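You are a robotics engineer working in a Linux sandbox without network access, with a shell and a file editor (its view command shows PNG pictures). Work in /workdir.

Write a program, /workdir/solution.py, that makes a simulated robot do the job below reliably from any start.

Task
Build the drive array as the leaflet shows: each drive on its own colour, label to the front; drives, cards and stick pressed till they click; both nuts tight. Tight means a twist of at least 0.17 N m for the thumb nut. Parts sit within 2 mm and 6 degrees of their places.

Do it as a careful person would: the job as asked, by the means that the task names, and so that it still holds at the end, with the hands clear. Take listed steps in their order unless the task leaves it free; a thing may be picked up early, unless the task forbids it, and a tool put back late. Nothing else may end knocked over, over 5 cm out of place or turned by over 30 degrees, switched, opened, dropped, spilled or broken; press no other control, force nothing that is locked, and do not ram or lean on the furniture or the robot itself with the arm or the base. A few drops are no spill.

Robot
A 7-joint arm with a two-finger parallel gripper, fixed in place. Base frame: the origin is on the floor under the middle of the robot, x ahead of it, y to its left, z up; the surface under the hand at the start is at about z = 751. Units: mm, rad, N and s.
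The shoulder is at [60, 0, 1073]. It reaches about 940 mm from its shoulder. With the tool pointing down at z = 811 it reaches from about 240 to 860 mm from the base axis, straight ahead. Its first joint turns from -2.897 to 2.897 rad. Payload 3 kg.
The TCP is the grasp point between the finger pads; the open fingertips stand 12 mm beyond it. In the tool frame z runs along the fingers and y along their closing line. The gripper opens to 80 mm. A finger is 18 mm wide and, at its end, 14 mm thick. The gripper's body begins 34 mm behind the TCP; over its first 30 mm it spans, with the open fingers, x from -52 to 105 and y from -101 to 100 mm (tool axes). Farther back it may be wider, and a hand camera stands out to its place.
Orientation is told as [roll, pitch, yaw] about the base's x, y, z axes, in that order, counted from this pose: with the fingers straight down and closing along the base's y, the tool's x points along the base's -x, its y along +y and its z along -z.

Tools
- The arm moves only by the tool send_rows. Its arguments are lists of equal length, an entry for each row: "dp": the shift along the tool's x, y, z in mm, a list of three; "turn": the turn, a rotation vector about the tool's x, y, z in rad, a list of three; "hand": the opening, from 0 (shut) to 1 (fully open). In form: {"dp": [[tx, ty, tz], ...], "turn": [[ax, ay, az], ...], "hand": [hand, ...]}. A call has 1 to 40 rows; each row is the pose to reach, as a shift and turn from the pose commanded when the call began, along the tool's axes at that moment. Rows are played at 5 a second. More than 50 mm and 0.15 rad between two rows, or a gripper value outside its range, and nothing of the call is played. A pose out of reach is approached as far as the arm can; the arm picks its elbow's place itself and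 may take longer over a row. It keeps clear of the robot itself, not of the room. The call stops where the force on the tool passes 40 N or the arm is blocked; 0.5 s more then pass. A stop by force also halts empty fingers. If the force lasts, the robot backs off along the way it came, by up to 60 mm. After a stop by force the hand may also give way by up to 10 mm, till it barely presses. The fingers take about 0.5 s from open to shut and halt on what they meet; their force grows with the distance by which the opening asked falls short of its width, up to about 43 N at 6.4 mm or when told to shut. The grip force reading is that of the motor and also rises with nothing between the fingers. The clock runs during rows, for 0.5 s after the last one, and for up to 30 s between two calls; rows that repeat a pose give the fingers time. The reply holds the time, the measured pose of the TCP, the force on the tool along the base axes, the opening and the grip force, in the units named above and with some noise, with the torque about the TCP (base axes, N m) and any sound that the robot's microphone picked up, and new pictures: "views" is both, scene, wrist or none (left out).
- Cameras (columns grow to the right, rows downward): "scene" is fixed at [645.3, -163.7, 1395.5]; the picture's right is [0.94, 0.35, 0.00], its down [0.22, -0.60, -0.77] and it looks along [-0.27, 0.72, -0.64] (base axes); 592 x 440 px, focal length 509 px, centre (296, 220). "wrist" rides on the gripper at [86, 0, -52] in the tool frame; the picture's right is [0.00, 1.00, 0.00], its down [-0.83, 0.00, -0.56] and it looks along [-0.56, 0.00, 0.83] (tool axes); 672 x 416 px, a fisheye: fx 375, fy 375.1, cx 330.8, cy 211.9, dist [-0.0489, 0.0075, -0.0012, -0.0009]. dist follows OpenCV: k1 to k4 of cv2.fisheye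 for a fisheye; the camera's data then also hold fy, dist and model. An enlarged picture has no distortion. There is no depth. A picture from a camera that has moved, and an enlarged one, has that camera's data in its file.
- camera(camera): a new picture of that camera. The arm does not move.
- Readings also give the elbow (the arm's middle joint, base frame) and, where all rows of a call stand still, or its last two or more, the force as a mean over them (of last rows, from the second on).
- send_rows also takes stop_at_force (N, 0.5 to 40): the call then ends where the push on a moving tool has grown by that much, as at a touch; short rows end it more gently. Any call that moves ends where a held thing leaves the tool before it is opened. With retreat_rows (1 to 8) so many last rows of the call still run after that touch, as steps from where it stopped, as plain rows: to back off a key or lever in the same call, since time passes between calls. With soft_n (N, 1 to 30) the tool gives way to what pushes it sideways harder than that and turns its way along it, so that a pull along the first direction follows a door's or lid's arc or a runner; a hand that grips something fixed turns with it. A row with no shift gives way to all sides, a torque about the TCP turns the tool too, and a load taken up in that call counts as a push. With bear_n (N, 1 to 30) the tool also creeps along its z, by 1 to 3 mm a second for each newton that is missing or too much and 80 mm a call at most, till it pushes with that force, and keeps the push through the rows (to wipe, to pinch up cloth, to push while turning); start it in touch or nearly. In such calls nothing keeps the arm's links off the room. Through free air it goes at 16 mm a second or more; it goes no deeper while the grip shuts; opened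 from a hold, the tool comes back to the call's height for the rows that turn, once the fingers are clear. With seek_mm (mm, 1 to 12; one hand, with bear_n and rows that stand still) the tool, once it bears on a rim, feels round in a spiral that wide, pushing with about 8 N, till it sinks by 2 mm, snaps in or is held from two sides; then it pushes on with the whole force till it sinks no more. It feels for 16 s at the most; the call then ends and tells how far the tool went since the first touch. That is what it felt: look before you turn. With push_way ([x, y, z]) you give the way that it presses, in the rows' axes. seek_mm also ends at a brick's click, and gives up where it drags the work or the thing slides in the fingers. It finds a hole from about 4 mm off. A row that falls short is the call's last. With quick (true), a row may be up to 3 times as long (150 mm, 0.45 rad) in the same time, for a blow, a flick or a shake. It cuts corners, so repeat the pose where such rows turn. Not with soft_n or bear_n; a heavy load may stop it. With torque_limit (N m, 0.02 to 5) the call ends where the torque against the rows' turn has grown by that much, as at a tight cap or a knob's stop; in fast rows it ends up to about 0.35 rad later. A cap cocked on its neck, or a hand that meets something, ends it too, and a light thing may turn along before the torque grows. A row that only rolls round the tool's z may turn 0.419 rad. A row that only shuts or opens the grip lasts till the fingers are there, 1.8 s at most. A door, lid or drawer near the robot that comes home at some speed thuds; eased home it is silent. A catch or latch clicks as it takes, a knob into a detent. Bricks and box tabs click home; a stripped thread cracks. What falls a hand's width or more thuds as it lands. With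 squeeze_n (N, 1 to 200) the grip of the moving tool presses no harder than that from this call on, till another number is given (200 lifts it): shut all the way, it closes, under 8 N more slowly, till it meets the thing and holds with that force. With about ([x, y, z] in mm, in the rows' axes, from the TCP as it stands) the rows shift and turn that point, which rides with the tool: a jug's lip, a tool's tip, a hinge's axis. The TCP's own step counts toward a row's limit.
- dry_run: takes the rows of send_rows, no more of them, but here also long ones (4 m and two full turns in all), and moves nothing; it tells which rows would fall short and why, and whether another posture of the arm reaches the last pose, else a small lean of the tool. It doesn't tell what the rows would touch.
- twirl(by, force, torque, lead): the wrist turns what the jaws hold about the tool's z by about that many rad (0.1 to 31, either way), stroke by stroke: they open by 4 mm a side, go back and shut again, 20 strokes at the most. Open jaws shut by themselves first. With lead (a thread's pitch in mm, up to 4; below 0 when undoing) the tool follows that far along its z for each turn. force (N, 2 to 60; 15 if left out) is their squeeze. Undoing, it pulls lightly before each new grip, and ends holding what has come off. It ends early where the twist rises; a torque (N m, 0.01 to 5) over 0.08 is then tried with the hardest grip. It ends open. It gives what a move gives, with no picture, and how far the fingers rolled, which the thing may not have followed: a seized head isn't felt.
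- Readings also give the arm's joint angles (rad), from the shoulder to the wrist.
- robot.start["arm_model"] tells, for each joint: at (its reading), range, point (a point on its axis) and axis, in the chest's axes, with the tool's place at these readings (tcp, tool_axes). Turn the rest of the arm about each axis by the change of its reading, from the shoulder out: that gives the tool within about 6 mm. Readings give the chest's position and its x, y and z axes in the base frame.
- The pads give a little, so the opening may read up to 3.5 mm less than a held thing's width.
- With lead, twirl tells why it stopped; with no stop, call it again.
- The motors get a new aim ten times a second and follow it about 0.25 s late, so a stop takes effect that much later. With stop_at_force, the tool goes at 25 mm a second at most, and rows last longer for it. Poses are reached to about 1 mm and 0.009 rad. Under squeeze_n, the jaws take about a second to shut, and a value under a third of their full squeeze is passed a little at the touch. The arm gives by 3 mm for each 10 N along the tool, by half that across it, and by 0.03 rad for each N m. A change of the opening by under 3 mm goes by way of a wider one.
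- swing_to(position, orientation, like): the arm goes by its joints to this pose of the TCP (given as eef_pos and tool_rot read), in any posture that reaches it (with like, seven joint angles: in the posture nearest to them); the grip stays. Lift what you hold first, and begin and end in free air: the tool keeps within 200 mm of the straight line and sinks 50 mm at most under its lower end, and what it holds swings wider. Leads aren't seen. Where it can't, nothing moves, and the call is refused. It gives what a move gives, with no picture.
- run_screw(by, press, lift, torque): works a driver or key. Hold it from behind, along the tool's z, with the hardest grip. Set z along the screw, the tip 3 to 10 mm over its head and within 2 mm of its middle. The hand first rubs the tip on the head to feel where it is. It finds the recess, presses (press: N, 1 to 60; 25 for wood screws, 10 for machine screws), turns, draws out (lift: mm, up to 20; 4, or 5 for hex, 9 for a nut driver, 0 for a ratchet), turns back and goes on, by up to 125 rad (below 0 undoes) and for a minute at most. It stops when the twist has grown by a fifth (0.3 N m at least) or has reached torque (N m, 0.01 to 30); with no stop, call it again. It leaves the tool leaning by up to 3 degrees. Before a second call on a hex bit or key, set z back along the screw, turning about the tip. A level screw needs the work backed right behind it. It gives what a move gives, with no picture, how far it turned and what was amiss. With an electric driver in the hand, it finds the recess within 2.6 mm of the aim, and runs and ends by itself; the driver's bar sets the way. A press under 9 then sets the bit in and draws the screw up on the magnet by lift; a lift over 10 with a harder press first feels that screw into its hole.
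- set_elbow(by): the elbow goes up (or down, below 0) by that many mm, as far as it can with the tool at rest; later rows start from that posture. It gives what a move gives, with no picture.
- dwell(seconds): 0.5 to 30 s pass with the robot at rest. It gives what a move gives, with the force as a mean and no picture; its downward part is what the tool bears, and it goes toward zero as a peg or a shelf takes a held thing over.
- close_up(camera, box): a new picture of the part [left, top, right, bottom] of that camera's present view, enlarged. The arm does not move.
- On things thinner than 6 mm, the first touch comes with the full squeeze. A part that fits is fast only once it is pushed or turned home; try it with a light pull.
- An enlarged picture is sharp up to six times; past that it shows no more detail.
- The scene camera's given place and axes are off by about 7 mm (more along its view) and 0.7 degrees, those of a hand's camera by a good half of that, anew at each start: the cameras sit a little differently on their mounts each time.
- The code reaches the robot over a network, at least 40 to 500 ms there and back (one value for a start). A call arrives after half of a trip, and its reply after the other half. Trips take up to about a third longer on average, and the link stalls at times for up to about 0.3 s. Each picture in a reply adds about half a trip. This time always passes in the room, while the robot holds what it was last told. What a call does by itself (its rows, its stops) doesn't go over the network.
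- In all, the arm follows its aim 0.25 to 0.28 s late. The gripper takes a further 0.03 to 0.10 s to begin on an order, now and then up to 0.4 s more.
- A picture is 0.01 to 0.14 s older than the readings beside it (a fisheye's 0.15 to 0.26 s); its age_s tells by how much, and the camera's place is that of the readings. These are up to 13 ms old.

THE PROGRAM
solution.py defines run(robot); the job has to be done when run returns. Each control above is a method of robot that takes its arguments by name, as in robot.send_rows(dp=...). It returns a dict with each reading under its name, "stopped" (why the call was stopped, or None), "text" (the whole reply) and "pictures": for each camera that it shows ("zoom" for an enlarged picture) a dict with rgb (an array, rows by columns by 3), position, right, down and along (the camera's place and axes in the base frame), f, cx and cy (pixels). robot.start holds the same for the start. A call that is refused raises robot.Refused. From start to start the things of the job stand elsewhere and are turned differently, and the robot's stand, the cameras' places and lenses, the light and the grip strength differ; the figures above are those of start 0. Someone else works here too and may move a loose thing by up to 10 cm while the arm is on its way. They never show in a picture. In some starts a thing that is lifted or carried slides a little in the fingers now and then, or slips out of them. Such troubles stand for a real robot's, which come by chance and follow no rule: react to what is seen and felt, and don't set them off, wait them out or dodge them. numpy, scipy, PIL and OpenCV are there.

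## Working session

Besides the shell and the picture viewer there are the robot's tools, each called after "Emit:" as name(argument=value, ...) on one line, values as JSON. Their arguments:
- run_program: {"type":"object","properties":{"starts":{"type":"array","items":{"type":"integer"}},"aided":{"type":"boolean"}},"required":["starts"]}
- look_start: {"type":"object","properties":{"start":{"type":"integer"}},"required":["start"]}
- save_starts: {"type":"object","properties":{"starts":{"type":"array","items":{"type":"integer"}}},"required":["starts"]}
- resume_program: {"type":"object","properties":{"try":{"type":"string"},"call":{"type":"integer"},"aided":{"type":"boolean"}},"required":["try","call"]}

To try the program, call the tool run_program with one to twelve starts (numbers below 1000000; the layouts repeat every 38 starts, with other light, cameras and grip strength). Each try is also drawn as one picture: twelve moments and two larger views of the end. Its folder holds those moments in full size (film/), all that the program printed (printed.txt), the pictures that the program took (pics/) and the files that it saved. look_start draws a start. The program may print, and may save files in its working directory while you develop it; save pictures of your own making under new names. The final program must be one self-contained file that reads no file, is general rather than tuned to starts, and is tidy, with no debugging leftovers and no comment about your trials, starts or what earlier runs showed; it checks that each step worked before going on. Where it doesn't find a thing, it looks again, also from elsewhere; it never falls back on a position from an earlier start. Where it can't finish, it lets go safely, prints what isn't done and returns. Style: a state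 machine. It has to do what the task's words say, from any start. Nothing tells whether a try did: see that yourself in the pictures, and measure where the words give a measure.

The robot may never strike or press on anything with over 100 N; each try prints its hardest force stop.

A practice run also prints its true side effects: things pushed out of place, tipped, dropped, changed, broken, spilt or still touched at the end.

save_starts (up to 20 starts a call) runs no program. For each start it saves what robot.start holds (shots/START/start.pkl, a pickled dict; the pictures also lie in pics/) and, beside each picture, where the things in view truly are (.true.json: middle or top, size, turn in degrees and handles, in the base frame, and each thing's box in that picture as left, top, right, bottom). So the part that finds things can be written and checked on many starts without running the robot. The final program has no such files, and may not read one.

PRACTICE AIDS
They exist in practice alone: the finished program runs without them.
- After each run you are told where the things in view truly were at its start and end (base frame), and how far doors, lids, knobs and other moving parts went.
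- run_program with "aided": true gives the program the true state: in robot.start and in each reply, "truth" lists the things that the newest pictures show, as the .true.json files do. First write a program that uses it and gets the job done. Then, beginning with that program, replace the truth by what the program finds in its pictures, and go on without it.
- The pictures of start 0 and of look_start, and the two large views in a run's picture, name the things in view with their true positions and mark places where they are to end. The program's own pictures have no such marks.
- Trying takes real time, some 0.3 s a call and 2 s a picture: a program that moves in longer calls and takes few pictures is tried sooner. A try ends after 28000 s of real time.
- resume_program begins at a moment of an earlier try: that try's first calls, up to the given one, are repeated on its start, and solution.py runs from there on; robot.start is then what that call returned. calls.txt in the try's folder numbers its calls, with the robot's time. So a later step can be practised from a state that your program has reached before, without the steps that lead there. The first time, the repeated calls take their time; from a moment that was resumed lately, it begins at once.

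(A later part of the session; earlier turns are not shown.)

```bash
cd /workdir && ls && wc -l src/*.py && cat build.sh dev.sh && cat devtail.py
```

```text
ba.py
build.sh
chk.py
core.py
dev.py
dev.sh
devlib.py
devtail.py
ed.py
ev.sh
geo.py
held.py
lg.sh
lib0.py
lint.py
mont.py
moved.py
pics
plot.py
probe1.py
runs
seg.sh
shots
showfit.py
sn.py
solution.py
src
start0
t1.py
t10.py
t11.py
t12.py
t13.py
t14.py
t15.py
t16.py
t17.py
t18.py
t19.py
t2.py
t20.py
t21.py
t22.py
t23.py
t24.py
t25.py
t26.py
t27.py
t28.py
t29.py
t3.py
t30.py
t31.py
t32.py
t33.py
t34.py
t35.py
t36.py
t37.py
t38.py
t39.py
t4.py
t40.py
t41.py
t42.py
t43.py
t44.py
t45.py
t46.py
t5.py
t6.py
t7.py
t8.py
t9.py
tail.py
tail_survey.py
tmp
    95 src/10_head.py
   243 src/20_models.py
   243 src/30_vision.py
   227 src/35_finder.py
   221 src/40_arm.py
   146 src/50_room.py
   366 src/55_parts.py
   461 src/60_sight.py
   494 src/70_job.py
  2496 total
#!/bin/bash
# build.sh [dev tail]
cd /workdir; cat src/*.py > core.py; cat core.py $1 > solution.py
#!/bin/bash
# dev.sh [run_folder call] ["only list"]
cd /workdir; ./build.sh devtail.py
if [ -n "$1" ] && [ "$1" != "-" ]; then echo "RESUME=('/workdir/runs/$1',$2)" >> solution.py; fi
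if [ -n "$3" ]; then echo "ONLY=$3" >> solution.py; fi
python3 -c "import ast;ast.parse(open('solution.py').read())"

# ---- development wrapper
import pickle, time, os, traceback
np.set_printoptions(precision=2, suppress=True, linewidth=220)
import sys,types
_M=types.ModuleType('core'); sys.modules['core']=_M
for _c in (Solid,Model,Plan,Grip): _c.__module__='core'; setattr(_M,_c.__name__,_c)
LOG=open('log.txt','w'); T0=time.time()
def log(*a): print(*a,file=LOG,flush=True)
def brief(T): return '%s r%s'%(T[:3,3].round(1),np.degrees(rotvec(T[:3,:3])).round(1))
class Spy:
    def __init__(s,robot,n=0): s.r=robot; s.n=n; s.start=robot.start; s.Refused=robot.Refused; s.job=None; s.pics=0; s.inhand=None
    def __getattr__(s,name):
        def call(**kw):
            try: r=getattr(s.r,name)(**kw)
            except s.Refused as e: log('    REFUSED',name,str(e)[:200]); s.n+=1; raise
            s.n+=1
            if 'truth' in r and s.job: watch(s,r)
            if 'eef_pos' not in r: s.pics+=1; return r
            extra=[l for l in r['text'].split('\n') if l.split(':')[0] not in ('t','eef_pos','tool_rot','contact_force','wrist_torque','opening','grip_force','joint angles','elbow','chest position','chest axes','mean force','mean torque') and not l.startswith('joints allow')]
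            extra=['STOP' if l.startswith('stopped in row') and 'as much as was asked' in l else l for l in extra]
            opts={k:(np.round(v,2).tolist()) for k,v in kw.items() if k not in('dp','turn','hand','like','orientation','position')}
            j=s.job; rel=''
            T=j and shifted(frame(r['eef_pos'],Rotation.from_euler('xyz',r['tool_rot']).as_matrix()@TOOL_DOWN),j.arm.bias)
            if j and j.held is not None and j.state in('insert','park'): rel='rel '+brief(inverse(j.goal)@T@j.held)
            elif j and j.state in('press','tighten'): rel='tcp '+str(apply(inverse(j.goal),T[:3,3]).round(1))+(' left %.1f'%(T[2,3]-j.target[2,3]) if j.state=='press' else ' q%s'%np.round(r['joint angles'],1) if name=='twirl' else '')
            extra=[l for l in extra if not l.startswith('stops so far')]
            if extra or rel or (j and j.state=='pick' and kw.get('dp') and not np.any(kw['dp'])):
                log('    #%d %s'%(s.n,name[:5]),len(kw.get('dp',())),opts or '','t%.0f'%r['t'],'F',r.get('mean force',r['contact_force']),'Q',r.get('mean torque',r['wrist_torque']),'o',r['opening'],rel,' | '.join(extra)[:400])
            return r
        return call
SEEN=[]; KEY={'card':'controller'}
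def watch(s,r):
    j=s.job; things=r['truth']; things=things.get('things',things) if isinstance(things,dict) else things
    tool=frame(r['eef_pos'],Rotation.from_euler('xyz',r['tool_rot']).as_matrix()@TOOL_DOWN) if 'eef_pos' in r else j.arm.read
    for t in things:
        c=np.array(t['centre']); rel=apply(inverse(tool),c)
        if j.held is not None and KEY.get(j.part.kind,j.part.kind) in t['name'] and (j.part.kind!='drive' or j.part.colours[1] in t['name']) and np.linalg.norm(rel-apply(j.held,j.part.model.middle))<35:
            d=apply(inverse(tool@j.held),c)-j.part.model.middle; v=np.r_[d,t.get('tilt',0),np.degrees(wrapped(np.radians(t['yaw'])-yaw_of(tool@j.held),np.pi))]
            if getattr(s,'inhand',None) is None or s.inhand[0] is not j.held or np.abs(v-s.inhand[1]).max()>1.9: log('    HELD #%d'%s.n,j.state,t['name'],v.round(1)); s.inhand=(j.held,v)
            SEEN.append((t['name'],c,t['yaw'],t.get('tilt',0))); del SEEN[:-400]
        elif not any(n==t['name'] and np.linalg.norm(c-p)<2.5 and abs(wrapped(y-t['yaw'],360))<4 and abs(k-t.get('tilt',0))<4 for n,p,y,k in SEEN+FIRST):
            if any(n==t['name'] for n,*_ in FIRST) and s.n>32: log('    TRUTH #%d'%s.n,j.state,t['name'],c,t['yaw'],t.get('tilt'))
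            FIRST.append((t['name'],c,t['yaw'],t.get('tilt',0)))
FIRST=[]
def packed(p): return dict({a:b for a,b in vars(p).items() if a not in('tone','rgb','past_robot')},jpg=cv2.imencode('.jpg',p.rgb,[1,95])[1])
def unpacked(v):
    p=Picture.__new__(Picture); vars(p).update(v); p.rgb=cv2.imdecode(v['jpg'],1); return p
FITS=[]
def keep(tag,model,pictures,pose,f,more=''):
    name=next((n for n,m in MODELS.items() if m is model),'?')
    log('    fit',len(FITS),tag,name,'q%.2f'%f.quality,[len(e.points) for e in f.edges],'d',brief(inverse(pose)@f.pose),more,'s%.2f'%f.spread[:2].max())
    FITS.append(0); pickle.dump((name,[packed(p) for p in pictures],pose,f.pose),open('fit%03d.pkl'%(len(FITS)-1),'wb'))
_fit=fit; LAST=[]
def fit(pictures,model,pose,*a,**k):
    f=_fit(pictures,model,pose,*a,**k); LAST[:]=[pictures]; FL.append(f); del FL[:-60]
    return f
JOB=[]
_loose,_held,_seated=Scene.fit_loose,Scene.fit_held,Scene.fit_seated
def loose(s,part,pictures,pose,reach):
    f=_loose(s,part,pictures,pose,reach)
    if len(pictures)<=2 or (len(pictures)==3 and reach==2): keep('loose',part.model,pictures,pose,f)
    return f
FL=[]
_refine=Scene.refine_scene_camera
def refine(s,part,held,pictures):
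    if not s.sights: return
    n=len(s.marks); _refine(s,part,held,pictures)
    if len(s.marks)>n: log('    refined by',s.marks[-1].pose[:3,3].round(1),s.eyes.mounts['scene'].round(1))
Scene.refine_scene_camera=refine
_refit=Scene.refit_chassis
def refit(s,pictures,*a):
    FL.clear(); before=s.chassis; ok=_refit(s,pictures,*a)
    keep('',MODELS['chassis'],pictures[:2],before,FL[-1]._replace(pose=s.chassis),' '.join('%d'%(100*f.quality) for f in FL)+' NOT'*(not ok)); return ok
Scene.refit_chassis=refit
def held_(s,part,held,pictures,pivots):
    FL.clear(); r=_held(s,part,held,pictures,pivots); tool=LAST[0][0].carrier; b=max(FL,key=lambda f:f.quality)
    keep('held',part.model,LAST[0],tool@held,b,'nom q%.2f %s'%(FL[0].quality,(inverse(tool@held)@FL[0].pose)[:3,3].round(1))+' SURE'*bool(r.sure)+' SLID'*bool(r.slid)); return r
def seated(s,part,seat,heights):
    fits=_seated(s,part,seat,heights); b=max(fits,key=lambda f:f.quality)
    keep('seated',part.model,LAST[0],seat,b,' '.join('%d'%(100*f.quality) for f in fits[:8])); return fits
Scene.fit_loose,Scene.fit_held,Scene.fit_seated=loose,held_,seated
def snapshot(job,spy):
    sc=job.scene; d=dict(n=spy.n,arm={k:v for k,v in vars(job.arm).items() if k not in('robot','chain')},
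        job={k:v for k,v in vars(job).items() if k not in('robot','arm','scene','part')},mat=sc.room.mat,leaflet=sc.room.leaflet,part=sc.parts.index(job.part) if job.part else None,
        scene={k:v for k,v in vars(sc).items() if k not in('arm','eyes','parts','room','pictures','sights','marks')},eyes=dict(mounts=sc.eyes.mounts,casts=sc.eyes.casts),
        parts=[{k:v for k,v in vars(p).items() if k not in('model',)} for p in sc.parts])
    if not os.path.exists('snap0.pkl'): pickle.dump(dict(start=spy.start,pics=[packed(p) for p in sc.pictures]),open('snap0.pkl','wb'))
    pickle.dump(d,open('snap%d.pkl'%spy.n,'wb'))
def restore(robot,folder,n):
    z=pickle.load(open(folder+'/snap0.pkl','rb')); d=pickle.load(open(folder+'/snap%d.pkl'%n,'rb'))
    spy=Spy(robot,n); spy.start=z['start']; job=Job(spy); vars(job.arm).update(d['arm']); vars(job).update(d['job']); sc=job.scene; vars(sc).update(d['scene']); vars(sc.eyes).update(d['eyes'])
    sc.room=Room(job.arm.chain,d['mat']); sc.room.leaflet=d['leaflet']; sc.pictures=[unpacked(v) for v in z['pics']]; order=[]
    for v in d['parts']:
        p=next(p for p in sc.parts if p.name==v['name']); vars(p).update({k:x for k,x in v.items() if k not in('entry','click','seats','weight','early')}); order.append(p)
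    if d['part'] is not None: job.part=order[d['part']]
    return spy,job
def which(robot):
    p=np.array(robot.start['pictures']['scene']['position'])
    return min(CASES,key=lambda s:np.linalg.norm(p-pickle.load(open('/workdir/shots/%d/start.pkl'%s,'rb'))['pictures']['scene']['position']))
def drop(job,height,tilt):
    arm,sc=job.arm,job.scene; spot=job.scene.planner(job.part,[job.plan.grip]).free_spots()[0]; o=job.outline()
    T=max((frame(spot[:3,3],rot(UP*y)@rot([0,tilt,0])@TOOL_DOWN) for y in np.arange(12)*.52),key=lambda T:arm.chain.solve(raised(T,100)).slack)
    T=raised(T,752+height-apply(T,o)[:,2].min()); sc.travel(T,o); arm.grip=80.
    try: arm.rest(6)
    except Trouble: pass
    arm.holding=False; job.state=job.trace(); log('DROPPED',job.state)
CASES={}; RESUME=None; ONLY=None; HOOK=None; Job.PATIENCE=4
_print=print
def print(*a,**k):
    if not k: _print('TROUBLE',*a,file=LOG,flush=True)
    _print(*a,**k)
def run(robot):
    if RESUME: spy,job=restore(robot,*RESUME)
    else: spy=Spy(robot); job=Job(spy)
    spy.job=job; last=None; JOB[:]=[job]; skipped=0
    global ONLY
    dropping=None
    if CASES: ONLY,dropping=CASES[which(robot)]
    if HOOK and HOOK(job): return
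    while job.state!='end':
        st=job.state
        if job.scene.room and st in('choose','locate','insert','tighten','examine','pick','check','press','search','lost','finish'): snapshot(job,spy)
        if st=='choose':
            if last in('survey','search'):
                if last=='search': pickle.dump([packed(p) for p in job.scene.pictures],open('wide%d.pkl'%spy.n,'wb'))
                if last=='survey': log('mount',job.scene.eyes.mounts,'chassis',brief(job.scene.chassis),'mat',brief(job.scene.room.mat))
                for p in job.scene.parts:
                    if not p.done: log('   at',p.name,None if p.pose is None else brief(p.pose),round(p.facing,2) or '')
            if ONLY: job.scene.parts.sort(key=lambda p:not any(k in p.name for k in ONLY))
            if ONLY and all(p.done for p in job.scene.parts if any(k in p.name for k in ONLY)): break
        log('#%d pic%d %s %s (%.0fs)'%(spy.n,spy.pics,st,job.part.name if job.part and st=='locate' else '',time.time()-T0))
        try: job.step()
        except Exception: log(traceback.format_exc()); _print('CRASH',traceback.format_exc()[-400:]); break
        if dropping and st=='lift' and job.state=='carry' and job.part.kind==dropping[0]: drop(job,*dropping[1:]); dropping=None
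        if st=='locate' and job.state=='pick':
            p=job.plan; h=p.grip.hold
            log('    plan %.1f w%.0f lean%.0f pad'%(p.cost,p.grip.width,np.degrees(lean_of(h))),apply(h,PAD).round(1),np.round(p.openings,1),p.seated,'z%.0f'%(p.end[2,3]-752),'turn%.0f'%np.degrees(angle_between(p.start,job.part.pose)) if job.part.turns==1 else '',round(job.part.facing,2) or '')
        if st=='give_up' and job.part and skipped<2:
            skipped+=1; job.part.done=True; job.part.seat=job.part.seats[0] if job.part.seat is None else job.part.seat; job.held=None; job.arm.holding=False; job.state='choose'; job.setbacks=0
        last=st
    _print('done',sum(p.done for p in job.scene.parts)-skipped,'real %.0fs'%(time.time()-T0))
```

```bash
cd /workdir && cat src/70_job.py
```

```text
# ----------------------------------------------------------------------------- the job

# How a part was felt to sit: not yet home; down at its seat; clicked, pressed or screwed home.
LOOSELY, DOWN, FIRMLY = range(3)


class Job:
    """The state machine: each state is a method that returns the next one's name.

    part: the one in work; held: its pose in the tool's axes; goal: where it is taken to;
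    target: the tool's pose when it is there; proud: how far above its seat it was left; sits: how it was felt to.
    """
    PATIENCE, TORQUES = 12, (0.25, 0.25, 0.25, 0.25, 0.24, 0.23, 0.22, 0.21)

    def __init__(self, robot):
        self.arm = Arm(robot)
        self.scene = Scene(self.arm)
        self.state, self.setbacks = 'orient', 0
        self.part = self.plan = self.held = self.origin = self.goal = self.target = None
        self.proud, self.tare, self.sits, self.stalled = 0.0, 0.0, LOOSELY, False

    def step(self):
        try:
            self.state = getattr(self, self.state)()
        except Trouble as trouble:
            why, self.state = trouble.args
            print(f'{self.part.name if self.part else "chassis"}: {why}')
            self.setbacks += 1
            if self.setbacks > self.PATIENCE:
                self.state = 'give_up'

    # ------------------------------------------------------------------------- taking stock

    def orient(self):
        arm, scene = self.arm, self.scene
        if self.setbacks:
            arm.swing(flat(yaw=-0.1 * self.setbacks) @ arm.home @ flat(yaw=0.7 * (-1) ** self.setbacks))
        if not (scene.orient({camera: scene.eyes.picture(camera) for camera in ('wrist', 'scene')})
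                and scene.calibrate_hand_camera()):
            scene.room = None
            raise Trouble('it was not found', 'orient')
        return 'survey'

    def survey(self):
        scene = self.scene
        scene.sweep()
        scene.measure_mat()
        scene.take_stock()
        if any(part.pose is None for part in scene.parts) and scene.surveys < 3:
            return 'survey'
        scene.travel(self.arm.home)
        if not scene.calibrate_scene_camera():
            raise Trouble('the scene camera does not show it', 'orient')
        scene.measure_leaflet()
        self.setbacks = 0
        return 'choose'

    def search(self):
        scene = self.scene
        self.clear_hand()
        scene.sweep()
        scene.refit_chassis(scene.pictures)
        scene.take_stock()
        for part in scene.parts:
            if part.pose is None:
                scene.guess(part)
        return 'choose'

    def choose(self):
        waiting = [part for part in self.scene.parts if not part.done]
        if not waiting:
            return 'finish'
        due = [part for part in waiting if part.step == waiting[0].step]
        if len(due) == 2 and all(part.pose is not None for part in due):
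            cost = self.scene.cost_of_order(*due)
            if cost > 2 and self.scene.cost_of_order(*due[::-1]) < cost - 0.1:
                due.reverse()
        self.part = min(due, key=lambda part: (not part.strayed, part.pose is not None))
        if self.part.pose is None:
            raise Trouble('it was not found', 'search')
        return 'locate'

    def over_seat(self, pose, within):
        """Whether the part, at that pose, is in or above a free seat, to within so many mm; that is then the goal."""
        part, chassis = self.part, self.scene.chassis
        for seat in self.scene.free_seats(part):
            if gap_between(part.model, raised(pose, (seat - pose)[2, 3]), seat) < within:
                self.goal, self.proud, self.sits = seat, np.clip((pose - seat)[2, 3], 0, part.entry), LOOSELY
                part.seat = inverse(chassis) @ seat
                return True
        return False

    # ------------------------------------------------------------------------- taking a part

    def make_plan(self):
        """Plans the part's way; returns the tool's pose for taking it, or the present one if there is none."""
        self.scene.room.allow_for(self.part.model, self.part.pose)
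        self.plan = self.scene.planner(self.part).plan(self.part.pose, self.scene.free_seats(self.part))
        return self.plan.start @ self.plan.grip.hold if np.isfinite(self.plan.cost) else self.arm.aim

    def clearing(self, tool):
        """How far the hand has to rise from that pose to be above the part."""
        return apply(self.part.pose, self.part.model.corners)[:, 2].max() - apply(tool, HAND_CORNERS)[:, 2].min()

    def locate(self):
        part, scene = self.part, self.scene
        self.clear_hand()
        if part.strayed:
            scene.study(part)
            if self.over_seat(part.pose, 3):
                return 'check'
        pictures = [scene.look_at(part, self.make_plan())]
        found = scene.fit_loose(part, pictures, part.pose, 5)
        if found.quality < 0.75:
            found = max(found, scene.fit_loose(part, pictures, part.pose, 14), key=lambda f: f.quality)
        if found.quality < 0.45:
            raise Trouble('it is not where it was', 'search')
        part.pose = found.pose
        scene.settle_facing(part, pictures)
        for slant in (0.35, 0.5, 0.65):
            if part.kind in FACES and part.facing < 0.7:
                scene.look_at_face(part, slant)

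        tool = self.make_plan()
        if np.isinf(self.plan.cost):
            part.lose()
            raise Trouble('the hand has no room for it', 'search')
        if scene.room.margin(tool)[1] < 10:
            self.arm.set_grip(self.plan.openings[0])
        scene.travel(raised(tool, scene.free_height(part, tool, self.arm.grip, self.clearing(tool) + 25)))
        pictures.append(scene.close_picture(part, part.pose))
        found = scene.fit_loose(part, pictures, part.pose, 2)
        if scene.fit_loose(part, pictures[1:], found.pose, 1).quality < 0.4:
            raise Trouble('it is not where it was', 'search')
        self.plan = self.plan._replace(start=found.pose @ inverse(part.pose) @ self.plan.start)
        part.pose = found.pose
        return 'pick'

    def grasp_pose(self):
        """The planned grip; on a standing part the fingers close level, so that they do not lever it."""
        start, hold = self.plan.start, self.plan.grip.hold
        plumb = upright(start) and not self.scene.in_holder(start) and lean_of(start) < 0.07
        R = ((levelled(start, 0) if plumb else start) @ hold)[:3, :3]
        if upright(start):
            R = rot(np.cross(R[:, 1], unit(R[:, 1] * [1, 1, 0]))) @ R
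        return frame(apply(start @ hold, PAD) - R @ PAD, R)

    def draw_round(self):
        """Shuts the fingers lightly on a part that stands aslant between them, and draws it off the wall as it turns."""
        part, arm, start, tool = self.part, self.arm, self.plan.start, self.arm.aim
        for share in np.linspace(0, 1, 7):
            pose = between(part.pose, start, share)
            slant = angle_between(pose, start)
            arm.grip = min(arm.grip, self.plan.grip.width / np.cos(slant) + 20 * np.tan(slant))
            arm.rows([shifted(tool, self.scene.room.off_wall(part.model, pose))] * 3, squeeze_n=5)
        arm.grip = 0.0
        arm.rest(5)
        arm.rest(5, squeeze_n=200)

    def pick(self):
        part, arm, grip, tool = self.part, self.arm, self.plan.grip, self.grasp_pose()
        arm.set_grip(self.plan.openings[0])
        self.tare, above = arm.weigh(), self.clearing(tool)
        foot, way = apply(part.pose, part.model.corners)[:, 2].min(), unit(UP - tool[2, 1] * tool[:3, 1])
        scraping = apply(tool, TIPS)[:, 2].min() < foot + 1
        if not arm.lower(tool, PAD, (above + 14, above + 6, 8, 3, -1.5) if scraping else (above + 14, above + 6, 8, 0), way=way):
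            if arm.pose[2, 3] - tool[2, 3] > 2.5 or apply(arm.pose, TIPS)[:, 2].min() > foot + 3:
                part.strayed = True
                raise Trouble('the fingers met something beside it', 'locate')
        error = inverse(arm.pose) @ tool
        if part.kind == 'comb' and upright(part.pose) and angle_between(self.plan.start, part.pose) > 0.1:
            self.draw_round()
        else:
            arm.set_grip(0)
        if not max(grip.width - 4.5, arm.SHUT) < arm.opening < grip.width + 1.5:
            arm.set_grip(self.plan.openings[0])
            part.strayed = True
            raise Trouble('the fingers did not close on it', 'locate')
        self.held = frame(error[:3, 3] * [1, 0, 1], rot(rotvec(error[:3, :3]) * [0, 1, 0])) @ inverse(grip.hold)
        self.origin, self.stalled, arm.holding, part.pose = self.plan.start, False, True, None
        return 'lift'

    def lift(self):
        """Lifts the part a little; sets it back if it is stuck, or if it has slid and can be taken afresh."""
        part, arm, taken_at = self.part, self.arm, self.arm.aim
        if not arm.feel(raised(taken_at, 22), 10) or arm.weigh() - self.tare > part.weight + 1:
            arm.feel(taken_at, 5, 2)
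            self.let_go(self.origin, self.plan.openings[0])
            raise Trouble('it did not come free of its holder', 'locate')
        seen = self.scene.fit_held(part, self.held, self.scene.held_pictures(part, self.held), [0])
        slide = (arm.pose @ self.held - arm.pose @ seen.pose)[2, 3]
        if seen.slid and slide > (13 if self.scene.in_holder(self.origin) else 5) and self.setbacks < 3:
            arm.feel(taken_at, 3, 1)
            if abs((arm.pose @ seen.pose - self.origin)[2, 3]) < 3:
                self.let_go(self.origin, self.plan.openings[0])
                raise Trouble('it slid in the fingers', 'locate')
        return 'carry'

    def outline(self):
        """Corners of the hand and its load, which may have slid a little."""
        load = apply(self.held, self.part.model.corners)
        return np.vstack([hand_corners(self.arm.opening), load, load - 10 * self.held[:3, 2]])

    def carry(self):
        scene, outline = self.scene, self.outline()
        scene.travel(scene.showing_pose(self.part, self.held, self.plan.end @ inverse(self.held), outline), outline)
        return 'examine'

    def follow_chassis(self):
        before = self.scene.chassis
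        self.scene.refit_chassis([self.scene.eyes.picture('scene', padded(MODELS['chassis'], before, 100))])
        if self.plan.seated:
            self.plan = self.plan._replace(end=self.scene.chassis @ inverse(before) @ self.plan.end)

    def plan_onward(self, seats):
        return self.scene.planner(self.part, [self.plan.grip._replace(hold=inverse(self.held))]).onward(seats)

    def examine(self):
        """Measures how the part lies in the fingers, and plans anew if it has slid."""
        part, scene = self.part, self.scene
        pictures, pivots = scene.held_pictures(part, self.held), [0, 0.14, -0.14]
        if self.stalled:
            self.follow_chassis()
            pivots += [0.28, -0.28]
        elif part.kind not in SWAYING:
            scene.refine_scene_camera(part, self.held, pictures)
        seen = scene.fit_held(part, self.held, pictures, pivots)
        if seen.slid or (seen.sure and (self.stalled or part.kind in SWAYING)):
            self.held = seen.pose
            plan = self.plan_onward(scene.free_seats(part) if self.plan.seated else [])
            if np.isfinite(plan.cost):
                self.plan = plan
        self.goal = self.plan.end
        if not self.plan.seated:
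            return 'park'
        seat = min(scene.free_seats(part), key=lambda T: gap_between(part.model, T, self.goal))
        part.seat, self.proud = inverse(scene.chassis) @ seat, self.goal[2, 3] - seat[2, 3]
        return 'align'

    def let_go(self, pose, opening):
        """Opens the fingers, leaving the part at that pose, and draws them up from it."""
        arm = self.arm
        arm.set_grip(opening)
        self.held, self.part.pose = None, pose
        way = self.scene.free_height(self.part, arm.aim, arm.grip, self.clearing(arm.aim) + 8)
        if not arm.feel(raised(arm.aim, way), 5, 8):
            raise Trouble('the fingers caught on something', 'recover')

    def clear_hand(self):
        self.scene.rise()
        self.arm.grip = 80.0

    def set_down(self, goal):
        arm, scene, tool = self.arm, self.scene, goal @ inverse(self.held)
        scene.travel(raised(tool, scene.free_height(self.part, tool, arm.opening, 30)), self.outline())
        if arm.lower(tool, self.held[:3, 3], (14, 6), 3):
            arm.feel(raised(arm.aim, -14), 3, 1)
        self.let_go(goal, self.plan.openings[1])

    def park(self):
        """Stands the part on the mat, to take it with another grip."""
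        self.part.parked += 1
        self.set_down(self.goal)
        if self.part.parked > 5:
            raise Trouble('no grip takes it to its seat', 'locate')
        return 'locate'

    # ------------------------------------------------------------------------- setting a part in

    def align(self):
        part, scene, arm = self.part, self.scene, self.arm
        tool, outline = scene.chassis @ part.seat @ inverse(self.held), self.outline()
        scene.travel(raised(tool, scene.free_height(part, tool, arm.opening, part.entry + 22)), outline)
        if not scene.check_chassis(part.seat[:3, 3], [(part.model, arm.pose @ self.held)]):
            scene.travel(arm.home, outline)
            self.follow_chassis()
            raise Trouble('the chassis is not where it was', 'carry')
        self.goal = scene.chassis @ part.seat
        self.target = self.goal @ inverse(self.held)
        return 'insert'

    def height_left(self):
        """How far the foot of the held part, or else the fingertips, have still to go down."""
        point = TIP if self.held is None else self.held[:3, 3]
        return apply(self.arm.pose - self.target, point)[2]

    def sink(self, level, force, step=1):
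        """Feels down to that height over the seat; tells whether it got there."""
        arm = self.arm
        if arm.feel(raised(arm.aim, level - self.height_left()), force, step) and self.height_left() > level + 1.5:
            arm.feel(raised(arm.aim, level - self.height_left()), max(force - arm.force[2], 2), step)
        return self.height_left() < level + 1.5

    def slide_in(self, bottom, force):
        """Feels the part down to that height over its seat, seeking its way where it catches."""
        arm = self.arm
        while self.height_left() > bottom + 1.5 and not arm.clicked:
            left = self.height_left()
            push = 3 if self.part.kind == 'comb' and left > self.part.entry - 20 else force
            if 14 < left < self.part.entry - 14:
                arm.rest(3)
                arm.aim = shifted(arm.aim, np.round(0.12 * arm.force * [1, 1, 0]))
                free = self.sink(max(left - 20, 10, bottom), push, 3)
            else:
                free = self.sink(max(left - 20, bottom), push)
            left = self.height_left()
            if not free and left > bottom + 1.5:
                arm.seek(min(push, 10), 4)
                if self.height_left() > left - 1.5:
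                    return False
        return True

    def find_grooves(self):
        """Taps a drive down lightly, here and to either side, till its foot is between the combs' teeth."""
        arm, over = self.arm, self.arm.aim
        for offset in (0, 4, -4, 8, -8):
            arm.rows([shifted(over, offset * self.goal[:3, 1])] * 2)
            if self.sink(self.part.entry - 10, 4):
                arm.feel(raised(over, -23), 8, 2)
                return True
            arm.feel(raised(arm.aim, (over - arm.aim)[2, 3]), 4)
        return False

    def push_home(self, force):
        """Sets the part in and presses it down; tells whether it was felt or heard to be home."""
        part, arm = self.part, self.arm
        if not self.slide_in(min(part.entry - 4, 9) if part.click else 0, force):
            return False
        if not arm.clicked:
            self.sink(-7, 16 if part.click else force)
        if part.click and not arm.clicked and self.height_left() > -2:
            self.sink(-12, 30)
        return -2.5 < self.height_left() < (2.5 if arm.clicked else 1.7)

    def safe_force(self):
        """The push that neither turns the part in the fingers nor jams it on the posts."""
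        lever = np.linalg.norm(apply(inverse(self.held), PAD)[:2])
        return float(np.clip(300 / (lever + 12), 5, 6 if self.part.kind in ON_POSTS else 16))

    def insert(self):
        part, arm = self.part, self.arm
        arm.clicked, self.sits, bottom = False, LOOSELY, THREAD if part.kind == 'nut' else self.proud
        if part.click and self.safe_force() < 10:
            bottom = max(bottom, part.early)
        arm.lower(self.target, self.held[:3, 3], part.entry + np.array([14, 8, 3]))
        if self.height_left() > part.entry + 6 or (part.kind == 'drive' and not self.find_grooves()):
            entered = False
        elif bottom > 1:
            entered = self.slide_in(bottom + (part.kind == 'nut'), self.safe_force())
        else:
            entered = self.push_home(self.safe_force())
            self.sits = FIRMLY if entered and arm.clicked else DOWN if entered and not part.click else LOOSELY
        left = self.height_left()
        if part.kind == 'nut':
            entered &= left > THREAD - 2
        else:
            entered |= arm.clicked or -2.5 < left < min(part.entry / 2, 3.5)
        if not entered and (arm.feel(raised(arm.aim, 12), 4, 2) or left > part.entry - 3):
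            self.stalled = True
            raise Trouble('it does not go in', 'carry')
        return 'release'

    def release(self):
        self.proud = max(self.height_left(), 0.0)
        self.let_go(self.goal, self.plan.openings[1])
        return 'check'

    def check(self):
        """Looks whether the part is down in its seat."""
        part, scene, heights = self.part, self.scene, np.arange(0, self.proud + 10, 3)
        self.clear_hand()
        fits = scene.fit_seated(part, self.goal, heights)
        if self.sits == LOOSELY and max(map(evidence, fits)) < 4:
            part.pose = self.goal
            scene.look_at(part, self.arm.aim)
            scene.check_chassis(part.seat[:3, 3], [])
            self.goal = scene.chassis @ part.seat
            fits = scene.fit_seated(part, self.goal, heights)
        best = max(fits, key=lambda f: f.quality)
        self.proud = best.pose[2, 3] - self.goal[2, 3]
        if self.sits == FIRMLY:
            home = self.proud < 2 or best.quality < max(fits[0].quality + 0.25, 0.6)
        elif self.sits == DOWN:
            home = self.proud < 1.5 or best.quality < 0.6
        else:
            home = self.proud < 1.5 and best.quality > 0.6 and not part.click and part.kind != 'nut'
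        if home:
            part.done, part.pose, self.setbacks = True, self.goal, 0
            return 'choose'
        if best.quality < 0.35:
            part.pose, part.last, part.strayed = self.goal, self.goal, True
            raise Trouble('it is not at its seat', 'locate')
        part.pose = best.pose
        if self.sits == FIRMLY:
            raise Trouble('it is not down in its seat', 'tighten' if part.kind == 'nut' else 'locate')
        return 'tighten' if part.kind == 'nut' else 'press'

    def press(self):
        """Presses the part home with the tips of the shut fingers."""
        part, scene, arm = self.part, self.scene, self.arm
        planner = scene.planner(part, presses_of(part.kind)) if presses_of(part.kind) else None
        costs = planner.costs + planner.choose([self.goal], {0: 0}).cost if planner else np.array([np.inf])
        if np.isinf(costs.min()) or self.proud > 14:
            raise Trouble('it is not down in its seat', 'locate')
        self.target = self.goal @ planner.holds[costs.argmin()]
        arm.set_grip(0)
        scene.travel(raised(self.target, scene.free_height(part, self.target, 0, self.proud + 20)))
        arm.clicked = False
        arm.lower(self.target, TIP, self.proud + np.array([12, 6]))
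        if not self.push_home(10):
            raise Trouble('it cannot be pressed home', 'locate')
        self.proud, self.sits = 0.0, FIRMLY
        return 'check'

    def screw_down(self, seat, proud):
        """Twirls the nut that stands so far above its seat till it is tight; tells whether it is."""
        arm, scene = self.arm, self.scene
        tools = np.array([frame(seat[:3, 3] + UP * (19 + proud), turn[:3, :3] @ TOOL_DOWN) for turn in self.part.twins])
        tool = tools[np.abs(arm.chain.solve(tools).joints[:, 5] + 1.8).argmin()]
        scene.travel(raised(tool, 45))
        arm.set_grip(34)
        heights = (24, 16, 6, 0)
        for torque in self.TORQUES:
            if not arm.lower(tool, PAD, heights):
                break
            stop = arm.twirl(4 * np.pi, torque)
            if stop:
                arm.set_grip(36)
                return 'twist' in stop
            turn = flat(*seat[:2, 3], arm.pose[2, 3], yaw_of(arm.pose @ frame(R=TOOL_DOWN)))
            tool, heights = turn @ frame(R=TOOL_DOWN), (5, 0)
        return False

    def tighten(self):
        self.sits = FIRMLY if self.screw_down(self.goal, self.proud) else LOOSELY
        if self.sits == LOOSELY:
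            raise Trouble('it has not come tight', 'check')
        return 'check'

    # ------------------------------------------------------------------------- mishaps and the end

    def trace(self):
        """Where to look for a part that the fingers no longer hold: at its seat, where it stood, or all over."""
        part, pose, self.held = self.part, self.arm.pose @ self.held, None
        if self.over_seat(pose, 10):
            return 'check'
        part.pose, part.last, part.strayed = self.origin if distance(pose, self.origin) < 40 else None, pose, True
        return 'search' if part.pose is None else 'locate'

    def lost(self):
        arm = self.arm
        arm.rest(5)
        arm.holding = self.stalled = arm.opening > arm.SHUT
        return 'carry' if arm.holding else self.trace()

    def recover(self):
        """The arm has met something; it draws up, and leaves what it holds if that is stuck."""
        arm, state = self.arm, 'search' if self.part else 'orient'
        if self.held is not None:
            self.stalled = True
            if arm.feel(raised(arm.aim, 20), 8, 2):
                return 'carry'
            arm.set_grip(self.plan.openings[1])
            state = self.trace()
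        arm.rows(line(arm.aim, raised(arm.aim, 40), 4), soft_n=2)
        return state

    def finish(self):
        """Tries the first nut again, since the second one draws the plate down too."""
        self.part = next(p for p in self.scene.parts if p.kind == 'nut' and p is not self.part)
        if not self.screw_down(self.part.pose, 0.0):
            raise Trouble('it has not come tight', 'finish')
        self.scene.travel(self.arm.home)
        print('The drive array is built.')
        return 'end'

    def give_up(self):
        try:
            if self.held is not None:
                plan = self.plan_onward([])
                self.set_down(plan.end if np.isfinite(plan.cost) else self.origin)
            if self.scene.room:
                self.scene.rise()
        except Trouble as trouble:
            print(trouble.args[0])
        print('Not done:', ', '.join(p.name for p in self.scene.parts if not p.done) or 'the last try of the nuts')
        return 'end'


def run(robot):
    job = Job(robot)
    while job.state != 'end':
        job.step()
```

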